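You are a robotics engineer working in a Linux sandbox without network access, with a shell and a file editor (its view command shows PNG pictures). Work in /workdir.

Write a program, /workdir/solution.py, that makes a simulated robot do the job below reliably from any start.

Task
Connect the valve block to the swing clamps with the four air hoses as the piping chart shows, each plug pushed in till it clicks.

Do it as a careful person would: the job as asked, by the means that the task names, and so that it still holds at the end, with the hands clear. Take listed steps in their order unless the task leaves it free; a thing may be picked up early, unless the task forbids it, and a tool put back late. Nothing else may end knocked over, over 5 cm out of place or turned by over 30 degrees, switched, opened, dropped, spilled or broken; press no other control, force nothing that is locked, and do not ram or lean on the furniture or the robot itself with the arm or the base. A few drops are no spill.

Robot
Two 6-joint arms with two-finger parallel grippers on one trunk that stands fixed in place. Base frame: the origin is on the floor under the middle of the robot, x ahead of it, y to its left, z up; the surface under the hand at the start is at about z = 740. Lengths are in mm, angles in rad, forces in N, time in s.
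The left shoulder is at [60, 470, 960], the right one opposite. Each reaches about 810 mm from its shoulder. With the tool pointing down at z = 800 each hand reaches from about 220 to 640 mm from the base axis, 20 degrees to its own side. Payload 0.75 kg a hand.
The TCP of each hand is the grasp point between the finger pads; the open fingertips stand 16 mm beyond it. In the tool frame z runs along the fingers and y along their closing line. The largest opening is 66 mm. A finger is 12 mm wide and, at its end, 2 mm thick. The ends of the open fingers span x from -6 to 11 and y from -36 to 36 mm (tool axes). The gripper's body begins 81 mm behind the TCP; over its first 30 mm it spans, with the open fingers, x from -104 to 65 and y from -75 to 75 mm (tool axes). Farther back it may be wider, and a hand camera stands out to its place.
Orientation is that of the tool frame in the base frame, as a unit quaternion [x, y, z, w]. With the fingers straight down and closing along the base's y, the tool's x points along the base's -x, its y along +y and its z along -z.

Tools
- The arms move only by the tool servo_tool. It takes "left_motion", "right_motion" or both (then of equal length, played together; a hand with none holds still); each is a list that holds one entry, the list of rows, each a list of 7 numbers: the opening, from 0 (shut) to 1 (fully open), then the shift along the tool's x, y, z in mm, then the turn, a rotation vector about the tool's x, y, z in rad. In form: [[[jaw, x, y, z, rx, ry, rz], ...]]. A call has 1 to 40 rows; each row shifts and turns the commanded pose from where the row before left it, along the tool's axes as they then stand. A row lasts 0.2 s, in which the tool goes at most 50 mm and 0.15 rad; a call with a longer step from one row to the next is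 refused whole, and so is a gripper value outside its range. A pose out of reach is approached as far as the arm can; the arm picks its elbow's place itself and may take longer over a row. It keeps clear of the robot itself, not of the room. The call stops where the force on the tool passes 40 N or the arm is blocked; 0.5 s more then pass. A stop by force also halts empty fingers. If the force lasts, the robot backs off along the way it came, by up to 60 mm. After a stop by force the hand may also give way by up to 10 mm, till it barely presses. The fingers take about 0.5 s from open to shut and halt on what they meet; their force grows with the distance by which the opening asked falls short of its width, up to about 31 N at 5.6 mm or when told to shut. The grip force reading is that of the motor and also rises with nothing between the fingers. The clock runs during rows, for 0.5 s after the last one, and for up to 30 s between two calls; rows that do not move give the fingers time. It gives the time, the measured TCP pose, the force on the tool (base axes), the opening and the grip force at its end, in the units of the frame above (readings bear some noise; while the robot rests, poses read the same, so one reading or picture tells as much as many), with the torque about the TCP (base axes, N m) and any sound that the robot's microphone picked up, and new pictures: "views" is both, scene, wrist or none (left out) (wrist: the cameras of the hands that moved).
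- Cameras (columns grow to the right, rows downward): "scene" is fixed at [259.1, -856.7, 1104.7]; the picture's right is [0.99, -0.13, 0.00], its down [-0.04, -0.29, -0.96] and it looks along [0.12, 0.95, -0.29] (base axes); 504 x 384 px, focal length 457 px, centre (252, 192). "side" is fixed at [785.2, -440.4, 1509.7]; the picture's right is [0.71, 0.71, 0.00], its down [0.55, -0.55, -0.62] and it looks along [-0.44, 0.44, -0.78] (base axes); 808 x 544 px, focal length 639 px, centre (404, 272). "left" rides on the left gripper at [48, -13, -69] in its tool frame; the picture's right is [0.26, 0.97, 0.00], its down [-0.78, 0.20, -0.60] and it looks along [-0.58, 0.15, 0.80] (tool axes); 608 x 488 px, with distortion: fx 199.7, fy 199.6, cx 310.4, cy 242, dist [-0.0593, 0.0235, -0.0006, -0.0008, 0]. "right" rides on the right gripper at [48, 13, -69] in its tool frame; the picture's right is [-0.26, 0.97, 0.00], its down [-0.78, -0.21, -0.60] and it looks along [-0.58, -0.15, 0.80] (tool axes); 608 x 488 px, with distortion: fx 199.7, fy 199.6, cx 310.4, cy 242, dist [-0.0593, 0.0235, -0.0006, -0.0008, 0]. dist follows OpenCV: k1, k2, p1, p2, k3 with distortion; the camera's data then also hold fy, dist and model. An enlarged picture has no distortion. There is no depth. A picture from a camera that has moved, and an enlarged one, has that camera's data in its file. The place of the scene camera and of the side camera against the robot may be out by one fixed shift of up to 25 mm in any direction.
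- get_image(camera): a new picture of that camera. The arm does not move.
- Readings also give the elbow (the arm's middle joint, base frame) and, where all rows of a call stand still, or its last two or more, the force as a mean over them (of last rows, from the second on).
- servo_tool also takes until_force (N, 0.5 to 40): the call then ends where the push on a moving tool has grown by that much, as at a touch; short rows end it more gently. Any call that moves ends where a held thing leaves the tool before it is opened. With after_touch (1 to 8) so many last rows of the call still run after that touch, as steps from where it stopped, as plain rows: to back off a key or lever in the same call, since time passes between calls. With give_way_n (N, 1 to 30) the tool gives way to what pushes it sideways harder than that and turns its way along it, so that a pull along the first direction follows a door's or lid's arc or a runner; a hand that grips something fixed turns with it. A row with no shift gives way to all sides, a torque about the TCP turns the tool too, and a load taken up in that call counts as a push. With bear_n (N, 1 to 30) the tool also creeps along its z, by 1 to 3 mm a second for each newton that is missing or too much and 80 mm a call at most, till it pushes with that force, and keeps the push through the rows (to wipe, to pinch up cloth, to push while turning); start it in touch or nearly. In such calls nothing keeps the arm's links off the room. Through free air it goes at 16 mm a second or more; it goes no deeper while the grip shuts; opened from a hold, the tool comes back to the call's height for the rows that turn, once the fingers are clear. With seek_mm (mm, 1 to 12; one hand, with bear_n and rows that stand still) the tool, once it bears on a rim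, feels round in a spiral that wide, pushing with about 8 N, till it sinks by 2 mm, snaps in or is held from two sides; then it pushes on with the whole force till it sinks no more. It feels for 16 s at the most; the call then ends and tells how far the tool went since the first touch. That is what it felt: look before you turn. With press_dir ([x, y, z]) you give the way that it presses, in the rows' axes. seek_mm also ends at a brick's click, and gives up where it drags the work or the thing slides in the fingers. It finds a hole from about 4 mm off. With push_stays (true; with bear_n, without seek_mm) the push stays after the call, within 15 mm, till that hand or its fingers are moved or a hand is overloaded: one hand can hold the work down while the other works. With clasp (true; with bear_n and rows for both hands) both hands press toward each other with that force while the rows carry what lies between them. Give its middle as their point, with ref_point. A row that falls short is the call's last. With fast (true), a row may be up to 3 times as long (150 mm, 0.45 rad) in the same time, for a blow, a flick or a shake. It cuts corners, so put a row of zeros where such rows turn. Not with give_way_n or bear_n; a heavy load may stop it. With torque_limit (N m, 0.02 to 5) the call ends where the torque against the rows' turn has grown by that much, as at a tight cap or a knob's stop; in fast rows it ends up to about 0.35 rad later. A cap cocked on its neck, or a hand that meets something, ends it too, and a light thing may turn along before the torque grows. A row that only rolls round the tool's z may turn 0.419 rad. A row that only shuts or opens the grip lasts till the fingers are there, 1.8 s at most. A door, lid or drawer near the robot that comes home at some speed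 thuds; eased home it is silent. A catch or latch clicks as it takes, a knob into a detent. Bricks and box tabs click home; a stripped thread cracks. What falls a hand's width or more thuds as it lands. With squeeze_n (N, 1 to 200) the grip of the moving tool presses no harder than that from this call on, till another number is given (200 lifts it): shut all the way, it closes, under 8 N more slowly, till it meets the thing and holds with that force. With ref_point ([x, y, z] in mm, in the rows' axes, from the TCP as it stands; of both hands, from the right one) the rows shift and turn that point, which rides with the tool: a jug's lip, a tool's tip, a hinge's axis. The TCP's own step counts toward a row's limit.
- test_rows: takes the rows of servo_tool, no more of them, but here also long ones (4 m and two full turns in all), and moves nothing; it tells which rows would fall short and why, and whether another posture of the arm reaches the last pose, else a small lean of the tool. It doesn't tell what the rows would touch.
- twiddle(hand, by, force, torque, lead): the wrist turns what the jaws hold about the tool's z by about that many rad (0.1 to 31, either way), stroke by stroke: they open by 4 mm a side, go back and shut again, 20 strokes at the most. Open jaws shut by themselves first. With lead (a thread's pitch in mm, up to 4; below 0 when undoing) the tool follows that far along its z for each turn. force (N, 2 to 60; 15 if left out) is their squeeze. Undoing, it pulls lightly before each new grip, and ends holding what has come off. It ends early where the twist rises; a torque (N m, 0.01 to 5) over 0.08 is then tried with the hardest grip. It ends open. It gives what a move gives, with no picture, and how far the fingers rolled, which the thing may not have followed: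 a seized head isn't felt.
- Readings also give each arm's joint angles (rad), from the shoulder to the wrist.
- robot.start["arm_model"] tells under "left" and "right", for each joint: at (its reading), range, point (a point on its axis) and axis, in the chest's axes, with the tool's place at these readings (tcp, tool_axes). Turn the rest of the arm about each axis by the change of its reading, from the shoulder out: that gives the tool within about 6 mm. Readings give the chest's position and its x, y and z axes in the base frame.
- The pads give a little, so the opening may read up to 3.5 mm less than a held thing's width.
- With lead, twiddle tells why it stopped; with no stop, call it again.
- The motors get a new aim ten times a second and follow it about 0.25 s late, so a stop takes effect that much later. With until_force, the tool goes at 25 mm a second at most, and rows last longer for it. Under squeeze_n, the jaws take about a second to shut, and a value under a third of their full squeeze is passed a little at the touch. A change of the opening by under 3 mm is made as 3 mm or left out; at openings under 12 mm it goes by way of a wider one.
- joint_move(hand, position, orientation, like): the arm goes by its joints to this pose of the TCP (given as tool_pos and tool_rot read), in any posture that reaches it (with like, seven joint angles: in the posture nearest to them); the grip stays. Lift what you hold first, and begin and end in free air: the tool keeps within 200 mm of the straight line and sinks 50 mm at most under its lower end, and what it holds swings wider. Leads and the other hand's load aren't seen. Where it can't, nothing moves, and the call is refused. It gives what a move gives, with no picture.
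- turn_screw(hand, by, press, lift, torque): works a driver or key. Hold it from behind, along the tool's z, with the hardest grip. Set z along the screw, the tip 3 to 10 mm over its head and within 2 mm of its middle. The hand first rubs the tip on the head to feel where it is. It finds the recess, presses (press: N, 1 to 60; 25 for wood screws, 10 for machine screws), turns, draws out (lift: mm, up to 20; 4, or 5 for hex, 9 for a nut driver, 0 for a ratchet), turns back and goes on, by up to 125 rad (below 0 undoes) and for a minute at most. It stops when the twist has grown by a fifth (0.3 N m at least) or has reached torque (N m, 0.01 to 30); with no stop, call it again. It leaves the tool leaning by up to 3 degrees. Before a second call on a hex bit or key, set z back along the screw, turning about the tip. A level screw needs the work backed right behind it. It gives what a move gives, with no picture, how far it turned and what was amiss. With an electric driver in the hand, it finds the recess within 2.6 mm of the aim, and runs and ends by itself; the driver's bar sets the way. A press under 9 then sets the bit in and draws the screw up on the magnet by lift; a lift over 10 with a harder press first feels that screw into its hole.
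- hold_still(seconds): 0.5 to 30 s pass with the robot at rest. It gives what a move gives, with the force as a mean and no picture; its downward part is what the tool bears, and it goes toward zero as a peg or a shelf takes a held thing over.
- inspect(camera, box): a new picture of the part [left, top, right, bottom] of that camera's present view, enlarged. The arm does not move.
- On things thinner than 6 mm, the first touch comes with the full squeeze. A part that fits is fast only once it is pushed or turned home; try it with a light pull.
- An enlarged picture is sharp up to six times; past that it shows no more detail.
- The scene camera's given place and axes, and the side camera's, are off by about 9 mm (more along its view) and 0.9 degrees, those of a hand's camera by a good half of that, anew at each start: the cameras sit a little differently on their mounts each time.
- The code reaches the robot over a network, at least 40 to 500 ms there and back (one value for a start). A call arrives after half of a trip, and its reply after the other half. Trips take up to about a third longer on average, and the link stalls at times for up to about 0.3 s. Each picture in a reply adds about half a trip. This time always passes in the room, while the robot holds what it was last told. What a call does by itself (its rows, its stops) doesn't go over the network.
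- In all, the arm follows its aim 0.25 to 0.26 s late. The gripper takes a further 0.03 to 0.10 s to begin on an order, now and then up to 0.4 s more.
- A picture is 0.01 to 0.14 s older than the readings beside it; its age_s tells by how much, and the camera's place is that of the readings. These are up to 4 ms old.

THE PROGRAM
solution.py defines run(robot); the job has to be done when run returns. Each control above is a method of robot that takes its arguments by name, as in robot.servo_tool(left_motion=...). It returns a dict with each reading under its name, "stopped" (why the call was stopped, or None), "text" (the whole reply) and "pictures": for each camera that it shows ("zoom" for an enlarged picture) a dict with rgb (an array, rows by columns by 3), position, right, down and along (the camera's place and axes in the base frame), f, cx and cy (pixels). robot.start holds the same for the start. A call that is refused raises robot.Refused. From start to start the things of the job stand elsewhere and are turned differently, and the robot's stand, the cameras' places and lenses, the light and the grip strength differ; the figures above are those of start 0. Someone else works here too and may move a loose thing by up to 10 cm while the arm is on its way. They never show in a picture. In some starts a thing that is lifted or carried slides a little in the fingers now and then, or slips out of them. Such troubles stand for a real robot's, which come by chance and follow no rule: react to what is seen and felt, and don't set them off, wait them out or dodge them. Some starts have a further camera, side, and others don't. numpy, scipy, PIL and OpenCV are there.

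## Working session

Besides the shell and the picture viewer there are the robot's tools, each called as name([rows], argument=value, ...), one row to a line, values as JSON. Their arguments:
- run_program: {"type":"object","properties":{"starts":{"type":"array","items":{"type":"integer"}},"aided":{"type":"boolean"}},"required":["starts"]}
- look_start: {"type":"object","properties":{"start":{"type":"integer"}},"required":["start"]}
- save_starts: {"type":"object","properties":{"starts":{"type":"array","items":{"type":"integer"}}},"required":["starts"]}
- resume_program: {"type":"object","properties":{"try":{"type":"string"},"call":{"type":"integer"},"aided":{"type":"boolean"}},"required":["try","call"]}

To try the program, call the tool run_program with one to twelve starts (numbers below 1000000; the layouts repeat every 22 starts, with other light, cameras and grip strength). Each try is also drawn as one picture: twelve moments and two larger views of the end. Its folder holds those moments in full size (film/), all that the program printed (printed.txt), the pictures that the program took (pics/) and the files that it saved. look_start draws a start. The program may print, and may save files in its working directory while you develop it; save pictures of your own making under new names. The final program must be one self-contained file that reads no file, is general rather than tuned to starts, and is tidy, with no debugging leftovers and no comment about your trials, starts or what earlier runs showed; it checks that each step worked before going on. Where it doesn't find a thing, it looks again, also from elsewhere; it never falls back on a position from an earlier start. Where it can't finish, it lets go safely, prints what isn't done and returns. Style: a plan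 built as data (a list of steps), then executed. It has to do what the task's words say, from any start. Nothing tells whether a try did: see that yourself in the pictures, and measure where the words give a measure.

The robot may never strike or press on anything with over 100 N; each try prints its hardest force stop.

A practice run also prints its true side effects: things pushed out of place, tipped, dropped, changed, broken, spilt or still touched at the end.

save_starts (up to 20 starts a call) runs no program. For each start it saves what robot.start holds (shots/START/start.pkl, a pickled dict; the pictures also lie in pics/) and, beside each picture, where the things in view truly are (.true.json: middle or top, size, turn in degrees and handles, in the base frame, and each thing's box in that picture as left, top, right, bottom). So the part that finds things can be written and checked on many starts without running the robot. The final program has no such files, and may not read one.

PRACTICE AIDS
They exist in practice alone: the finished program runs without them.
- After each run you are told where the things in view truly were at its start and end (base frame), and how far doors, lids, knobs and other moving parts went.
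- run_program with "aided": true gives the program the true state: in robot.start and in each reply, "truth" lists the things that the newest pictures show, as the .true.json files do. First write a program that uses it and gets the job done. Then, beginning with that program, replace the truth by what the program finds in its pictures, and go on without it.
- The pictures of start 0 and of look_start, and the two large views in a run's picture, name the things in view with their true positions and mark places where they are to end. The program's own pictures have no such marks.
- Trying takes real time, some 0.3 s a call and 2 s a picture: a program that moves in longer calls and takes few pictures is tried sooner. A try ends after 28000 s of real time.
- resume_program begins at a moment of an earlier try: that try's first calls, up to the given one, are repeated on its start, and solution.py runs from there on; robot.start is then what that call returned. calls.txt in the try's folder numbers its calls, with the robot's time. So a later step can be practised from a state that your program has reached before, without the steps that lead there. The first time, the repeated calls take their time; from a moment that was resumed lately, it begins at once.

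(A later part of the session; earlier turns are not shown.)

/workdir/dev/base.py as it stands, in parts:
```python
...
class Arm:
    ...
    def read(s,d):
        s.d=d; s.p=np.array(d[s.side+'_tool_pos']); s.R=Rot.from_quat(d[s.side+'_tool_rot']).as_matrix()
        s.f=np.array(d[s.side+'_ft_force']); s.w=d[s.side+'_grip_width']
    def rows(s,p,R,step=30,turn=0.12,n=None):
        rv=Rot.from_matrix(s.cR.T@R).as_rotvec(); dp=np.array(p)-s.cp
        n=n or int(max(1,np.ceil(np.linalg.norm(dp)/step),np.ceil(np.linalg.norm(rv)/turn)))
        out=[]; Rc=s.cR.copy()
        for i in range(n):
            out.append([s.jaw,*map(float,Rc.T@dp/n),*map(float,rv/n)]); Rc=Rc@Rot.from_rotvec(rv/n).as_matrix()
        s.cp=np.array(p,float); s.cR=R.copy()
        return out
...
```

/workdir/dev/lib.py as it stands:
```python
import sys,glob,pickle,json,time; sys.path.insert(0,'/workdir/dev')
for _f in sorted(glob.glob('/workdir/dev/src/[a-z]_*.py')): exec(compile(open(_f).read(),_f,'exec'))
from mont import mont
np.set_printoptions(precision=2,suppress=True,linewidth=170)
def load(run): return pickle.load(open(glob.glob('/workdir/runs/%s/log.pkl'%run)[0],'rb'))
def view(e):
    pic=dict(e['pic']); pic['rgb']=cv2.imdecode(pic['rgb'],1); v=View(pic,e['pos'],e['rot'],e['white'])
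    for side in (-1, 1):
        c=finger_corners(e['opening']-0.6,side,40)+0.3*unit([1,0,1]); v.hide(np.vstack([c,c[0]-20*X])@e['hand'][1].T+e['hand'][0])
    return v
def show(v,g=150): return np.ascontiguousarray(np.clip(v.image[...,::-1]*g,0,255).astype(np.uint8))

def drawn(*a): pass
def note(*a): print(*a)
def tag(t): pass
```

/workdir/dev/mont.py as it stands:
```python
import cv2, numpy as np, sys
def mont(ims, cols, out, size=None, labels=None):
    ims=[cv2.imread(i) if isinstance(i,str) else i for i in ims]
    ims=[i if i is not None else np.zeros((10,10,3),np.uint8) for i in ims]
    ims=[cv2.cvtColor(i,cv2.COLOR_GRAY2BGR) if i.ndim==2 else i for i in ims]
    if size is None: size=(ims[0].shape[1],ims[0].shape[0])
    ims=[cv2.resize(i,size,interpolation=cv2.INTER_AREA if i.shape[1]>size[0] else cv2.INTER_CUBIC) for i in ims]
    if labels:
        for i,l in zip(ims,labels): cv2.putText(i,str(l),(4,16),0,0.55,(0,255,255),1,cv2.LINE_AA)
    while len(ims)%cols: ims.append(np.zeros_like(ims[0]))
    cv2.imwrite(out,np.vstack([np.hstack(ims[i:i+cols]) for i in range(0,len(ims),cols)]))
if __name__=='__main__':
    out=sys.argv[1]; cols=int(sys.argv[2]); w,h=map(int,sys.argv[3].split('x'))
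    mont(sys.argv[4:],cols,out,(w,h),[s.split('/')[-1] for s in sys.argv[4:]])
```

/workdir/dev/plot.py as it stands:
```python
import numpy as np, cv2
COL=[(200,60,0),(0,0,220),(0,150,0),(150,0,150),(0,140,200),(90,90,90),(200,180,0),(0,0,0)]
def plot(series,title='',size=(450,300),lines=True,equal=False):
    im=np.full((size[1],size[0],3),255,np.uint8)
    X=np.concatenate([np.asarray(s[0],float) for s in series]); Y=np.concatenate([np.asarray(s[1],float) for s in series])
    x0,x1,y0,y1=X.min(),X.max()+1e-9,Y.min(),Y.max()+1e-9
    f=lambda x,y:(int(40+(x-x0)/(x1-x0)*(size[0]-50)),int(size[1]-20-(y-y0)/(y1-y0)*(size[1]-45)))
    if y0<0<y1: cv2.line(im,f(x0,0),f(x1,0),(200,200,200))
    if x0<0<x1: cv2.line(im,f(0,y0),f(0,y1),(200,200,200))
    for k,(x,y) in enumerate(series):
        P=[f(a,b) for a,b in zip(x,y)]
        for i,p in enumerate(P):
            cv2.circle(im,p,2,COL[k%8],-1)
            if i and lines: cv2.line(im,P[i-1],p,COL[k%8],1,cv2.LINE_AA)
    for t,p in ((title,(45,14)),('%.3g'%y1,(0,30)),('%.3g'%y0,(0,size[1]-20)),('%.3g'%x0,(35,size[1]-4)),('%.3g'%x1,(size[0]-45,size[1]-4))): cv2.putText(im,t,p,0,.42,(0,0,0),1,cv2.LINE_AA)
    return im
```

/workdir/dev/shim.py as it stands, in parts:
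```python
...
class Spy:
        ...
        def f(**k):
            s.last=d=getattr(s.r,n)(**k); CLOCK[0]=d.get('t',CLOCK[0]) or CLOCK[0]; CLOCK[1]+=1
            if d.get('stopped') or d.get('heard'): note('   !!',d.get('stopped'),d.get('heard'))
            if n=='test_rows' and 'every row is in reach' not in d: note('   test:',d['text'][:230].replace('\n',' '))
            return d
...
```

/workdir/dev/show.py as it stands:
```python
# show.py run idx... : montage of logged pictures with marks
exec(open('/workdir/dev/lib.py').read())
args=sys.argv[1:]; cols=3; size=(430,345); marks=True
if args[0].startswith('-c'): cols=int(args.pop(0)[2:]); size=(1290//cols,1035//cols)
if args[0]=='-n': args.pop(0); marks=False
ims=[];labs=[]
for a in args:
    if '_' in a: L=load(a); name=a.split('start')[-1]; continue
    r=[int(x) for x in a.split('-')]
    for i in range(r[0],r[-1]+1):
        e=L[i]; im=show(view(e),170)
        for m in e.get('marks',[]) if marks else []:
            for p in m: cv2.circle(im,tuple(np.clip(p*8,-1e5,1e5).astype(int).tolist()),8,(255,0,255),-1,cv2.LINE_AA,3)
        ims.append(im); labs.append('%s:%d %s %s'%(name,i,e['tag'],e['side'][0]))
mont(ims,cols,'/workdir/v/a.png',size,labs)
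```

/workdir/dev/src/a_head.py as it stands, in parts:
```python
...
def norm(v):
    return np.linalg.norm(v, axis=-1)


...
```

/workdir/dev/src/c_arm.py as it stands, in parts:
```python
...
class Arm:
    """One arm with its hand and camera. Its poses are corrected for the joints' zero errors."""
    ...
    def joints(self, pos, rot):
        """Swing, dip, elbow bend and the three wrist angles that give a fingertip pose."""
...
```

```bash
cd /workdir; cat > dev/t12.py <<'E'
exec(open('/workdir/dev/lib.py').read())
from plot import plot
class R: pass
ims=[]
for run in sys.argv[1:]:
    S=pickle.load(open('runs/%s/states.pkl'%run,'rb')); r=R(); r.start=S.pop('start')
    for k,side in enumerate(('left','right')):
        a=Arm(r,side); rows=[]; prev=None
        for c in sorted(S):
            d=S[c]['arms'][k]
            if prev is not None and norm(d['reading']-prev['reading'])>1e-4 and not d['load'].any() and d['jaw']==0 and d['pos'][2]>770 and norm(d['pos']-prev['pos'])<25 and d['pos'][0]<S[c]['row']['origin'][0]-27:
                rows.append((c,d['reading']-prev['reading'],a.joints(*d['command'])-d['reading']))
            prev=d
        # groups of consecutive calls
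        est=[[] for _ in range(6)]
        for (c0,t0,o0),(c1,t1,o1) in zip(rows,rows[1:]):
            if c1-c0<=2:
                for j in range(6):
                    if abs(t0[j])>4e-4 and abs(t1[j])>4e-4 and t0[j]*t1[j]<0: est[j].append((o1[j]-o0[j])*np.sign(t1[j])/2*1000)
        print(run,side,' '.join('%4.1f±%3.1f(%2d)'%(np.median(e),np.std(e),len(e)) if e else '     -      ' for e in est))
E
python3 dev/t12.py 025_start0 025_start1 025_start2 025_start3 025_start4 025_start5; grep -A45 "===== C" runs/025_start2/dbg.txt | sed -n 18,46p | cut -c1-130
```

```text
025_start0 left  2.7±2.2( 4) 12.8±1.0( 5)  4.3±1.0( 4) -0.4±2.3(10) -0.4±2.8(20)  1.1±4.0( 8)
025_start0 right  5.0±1.3( 8) 10.5±0.5( 6)  5.1±2.7( 5) -0.6±2.8(14)  0.4±1.4(14)  0.6±3.5(15)
025_start1 left  2.1±3.1( 3) 10.5±5.8( 3)  4.4±2.1( 6)  1.8±5.2(10) -0.7±2.6(11)  2.3±5.8( 8)
025_start1 right  5.7±0.7( 3) -0.1±5.1( 6)  7.6±3.1( 2) -0.8±2.8( 6)  0.8±1.7( 6)  2.5±7.8( 2)
025_start2 left  4.9±0.0( 1)      -        0.1±0.0( 1) -0.5±2.6( 7) -1.0±2.1( 8) -2.2±2.4( 5)
025_start2 right      -            -            -        0.1±4.9( 9) -2.6±2.0( 9)  1.2±3.7( 6)
025_start3 left      -            -            -       -0.1±1.5( 6) -1.9±0.7( 2) -4.9±1.3( 2)
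025_start3 right  3.1±2.2( 5)  8.5±1.2( 2)  5.9±1.2( 2) -2.3±5.7( 7)  0.3±2.3( 8)  0.7±2.2( 5)
025_start4 left      -        5.7±0.4( 2)  5.9±3.9( 6)  1.8±3.3( 6) -1.3±2.1(13)  6.6±1.8( 2)
025_start4 right  5.0±0.0( 1)      -        8.0±0.0( 1) -1.2±5.7( 5) -0.1±1.9( 4)  1.8±4.1( 4)
025_start5 left  0.9±2.2( 5) 14.7±0.0( 1)  5.5±0.0( 1)  0.5±2.1(12) -0.4±2.3(11)  4.8±2.0( 7)
025_start5 right      -            -        6.0±3.5( 2) -0.9±6.4( 4)  0.8±1.3( 4) -0.1±5.4( 3)
[445 c308 p74] held [15.6 -0.2  4.5] pitch 28.2 yaw 0.5 share 0.73 w 14.3
[445 c308 p74] bore [ 495.  -306.9  783.8] [-0.7  0.3  0.2] share 0.89
[445 c308 p74] tip [-5.8 -1.  -1.2]
[448 c309 p74]  at -4 [-3.4 -1.2  0.8]
[449 c310 p74]  at -2.5 [-1.8  0.7  1.7]
[451 c311 p74]  at -1 [-0.9 -0.3  1.2]
[453 c312 p74]  in 2 [3.5 0.5 1.1]
[455 c313 p74]  in 4 [4.9 0.6 0.9]
[456 c314 p74]  in 5 [5.4 0.6 0.9]
[458 c315 p74]  push (11, 0, 0) [8.1 0.7 2.2]  True [-10.6, -2.3, -1.6]
[460 c316 p74]  push (15, 0, 0) [8.7 0.8 2.2]  True [-23.8, -3.3, 1.1]
[461 c317 p74]  push (18, 0, 0) [9.1 0.8 2.2]  True [-21.6, 0.3, 1.9]
[463 c318 p74]  push (20, 0, 0) [9.2 0.7 2.2]  True [-23.1, -1.8, 0.2]
[464 c319 p74]  push (21, 0, -3) [9.8 0.8 1.9]  True [-23.0, -1.1, 2.7]
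[467 c320 p74]  push (21, 0, 3) [10.3  0.9  2.1]  True [-30.0, -3.1, -3.5]
[469 c321 p74]  push (22, 3, 0) [10.8  0.9  2.3]  True [-28.9, -6.2, 1.9]
[471 c322 p74]  push (22, -3, 0) [11.6  0.9  2.1]  True [-30.7, 0.0, -0.3]
[473 c323 p74]  push (24, 0, 0) [12.2  0.8  2.3]  True [-29.4, -3.9, 0.1]
[475 c324 p74]  push (24, 0, -4) [13.   1.1  2.2]  True [-26.6, -0.2, 4.5]
[477 c325 p74]  push (24, 0, 4) [13.6  1.2  2.3]  True [-27.5, -1.8, -5.7]
[479 c326 p74]  push (26, 0, 0) [17.4  1.4  4.4]  True [-26.6, -2.9, -3.8]
[481 c327 p74]  relax [17.6  1.1  4.6]
[483 c328 p74]  pull [14.3  1.   3.8]
[484 c329 p74]  relax [14.   1.1  3.9]
[484 c330 p75] held [16.  -1.9  6.7] pitch 26.2 yaw -0.8 share 0.27 w 14.3
[488 c331 p75] SETBACK connect port C the plug does not click home in port C
[495 c335 p75] ===== C green
[499 c339 p76] over [(array([ 406.1, -362.2]), -44, 0.94)]
[499 c340 p76] transfer right 0.3 Grasp(heading=-44.0, pitch=30, roll=0) [ 480.9 -307.3  780.9   -0.    30.   -10. ] True
```

```bash
cd /workdir; python3 dev/show.py 025_start2 74 75 85 025_start5 45 46 025_start3 83 025_start0 23 24 25; grep -B3 -A22 "c183 \|c184 " runs/025_start5/dbg.txt | grep -E "held|push|pull" | cut -c1-120 | head -14
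```

```text
[283 c182 p45] held [12.8  0.7 10. ] pitch 34.0 yaw 1.7 share 0.95 w 14.4
[300 c189 p45]  push (11, 0, 0) [ 8.2 -0.4  1.1]  True [-13.7, 4.0, 0.4]
[303 c190 p45]  push (15, 0, 0) [ 9.3 -1.3  1.2]  True [-21.2, 10.6, 1.9]
[305 c191 p45]  push (18, 0, 0) [10.5 -1.8  0.6]  True [-28.4, 12.1, 2.7]
[306 c192 p45]  push (20, 0, 0) [11.7 -1.9  1. ]  True [-29.1, 11.7, 1.6]
[308 c193 p45]  push (21, 0, -3) [13.8 -1.4  0.9]  True [-23.0, 4.0, 4.0]
[311 c194 p45]  push (21, 0, 3) [15.3 -1.6  1.3]  True [-29.7, 10.7, -2.9]
[312 c195 p45]  push (22, 3, 0) [20.7 -0.7  2.4] snap True [-23.9, 4.9, -0.8]
[318 c197 p45]  pull [20.7  0.2  1.7]
[320 c199 p46] held [12.3  0.7 12.1] pitch 34.0 yaw 0.9 share 0.35 w 14.4
```

View /workdir/v/a.png

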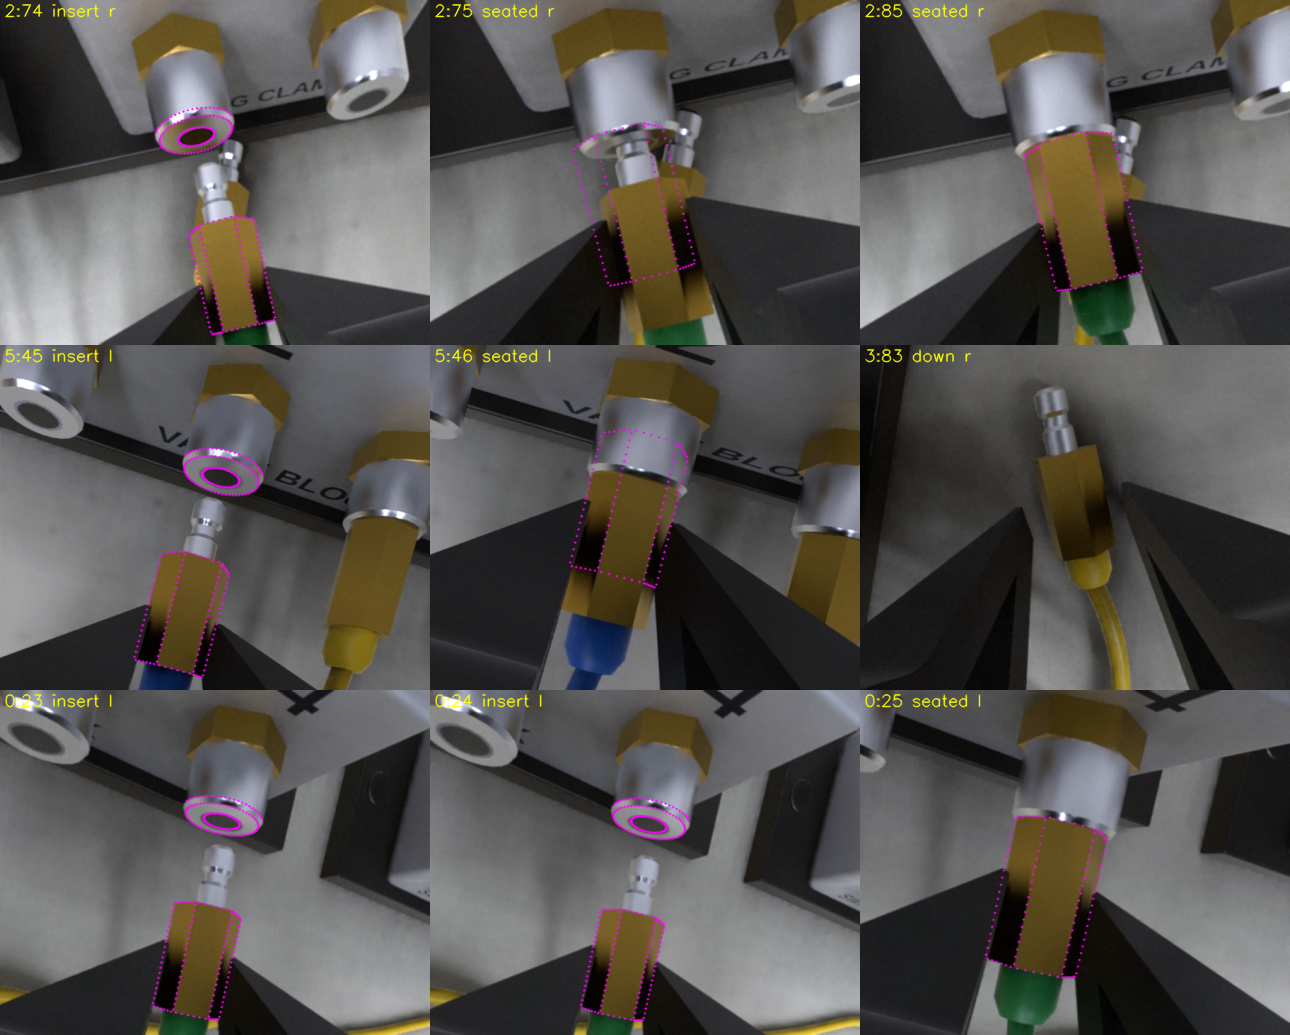

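```bash
cd /workdir; cat > dev/grasps.py <<'E'
import sys,re,glob,numpy as np
for d in sorted(glob.glob('/workdir/runs/%s*'%sys.argv[1])):
    out=[]
    for l in open(d+'/dbg.txt'):
        g=re.search(r'transfer.*pitch=(.*?), roll=(.*?)\)',l)
        if g: s='p%s r%s'%g.groups(); H=[]
        g=re.search(r'\] down \[(.*?)\]',l)
        if g: s+=' dz%s'%g[1].split()[2]
        g=re.search(r'held \[(.*?)\] pitch (\S+) .*share (\S+)',l)
        if g and float(g[3])>.5:
            p=np.array(g[1].split(),float); a=np.radians(float(g[2])); H.append((p[0]*np.cos(a)+p[2]*np.sin(a),p[0]*np.sin(a)-p[2]*np.cos(a)))
        if 'DONE' in l and H: out.append(s+' %.0f/%.1f>%.0f/%.1f'%(*H[0],*H[-1]))
    print(d[-7:],' | '.join(out))
E
python3 dev/grasps.py 025
```

```text
_start0 p30 r0 dz1. 13/3.5>13/4.3 | p20 r-10 dz2.2 14/2.7>14/6.7 | p30 r0 dz1. 15/3.4>16/3.6 | p30 r0 dz0.6 14/3.6>14/4.2 | p30 r0 dz0.8 14/3.7>15/3.8 | p30 r0 dz1.2 16/3.7>17/3.3 | p35 r0 dz1.9 15/2.8>16/1.6 | p20 r10 dz1.6 15/4.6>15/4.7
_start1 p30 r0 dz0.4 16/3.8>15/4.3 | p30 r0 dz1.3 15/4.0>16/4.6 | p30 r0 dz0.3 14/2.6>14/3.4 | p35 r0 dz1.7 14/0.6>15/-2.6 | p30 r0 dz0.4 15/3.8>15/4.9 | p30 r0 dz0.7 16/3.2>15/4.0
_start2 p30 r-10 dz2.2 16/2.2>14/0.8 | p20 r-10 dz1.6 16/2.3>14/2.0 | p30 r0 dz-0.2 16/3.8>16/4.1 | p30 r0 dz0.9 16/3.6>16/3.9 | p30 r0 dz0.9 16/3.4>17/4.6 | p30 r0 dz0.7 16/3.1>16/3.7
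_start3 p20 r-20 dz4.5 16/2.0>16/2.3 | p20 r0 dz-0.6 14/4.4>14/5.1 | p30 r0 dz0.6 15/3.4>15/3.7 | p30 r0 dz0.7 14/3.6>15/4.0 | p30 r0 dz0.7 16/3.8>16/4.2 | p25 r0 dz0.4 15/4.0>15/4.3 | p25 r0 dz3. 10/9.4>10/3.0
_start4 p20 r-10 dz2.2 14/2.3>14/3.2 | p20 r-10 dz2.3 15/2.2>16/5.6 | p30 r0 dz0.8 14/3.4>14/4.1 | p30 r0 dz0.8 16/3.5>16/3.7 | p30 r0 dz0.8 15/2.9>15/3.5 | p30 r0 dz0.3 15/4.0>15/4.5 | p30 r10 dz3.5 15/-1.5>14/-0.1
_start5 p35 r0 dz2.2 12/2.8>12/4.3 | p20 r-10 dz2.1 14/2.8>12/2.3 | p35 r0 dz5.8 16/-1.2>16/-1.1 | p30 r0 dz1.1 13/3.5>13/3.7 | p30 r0 dz1. 15/3.1>16/4.1 | p30 r0 dz0.7 15/3.3>16/2.9 | p30 r0 dz1.5 14/3.4>14/3.9
```

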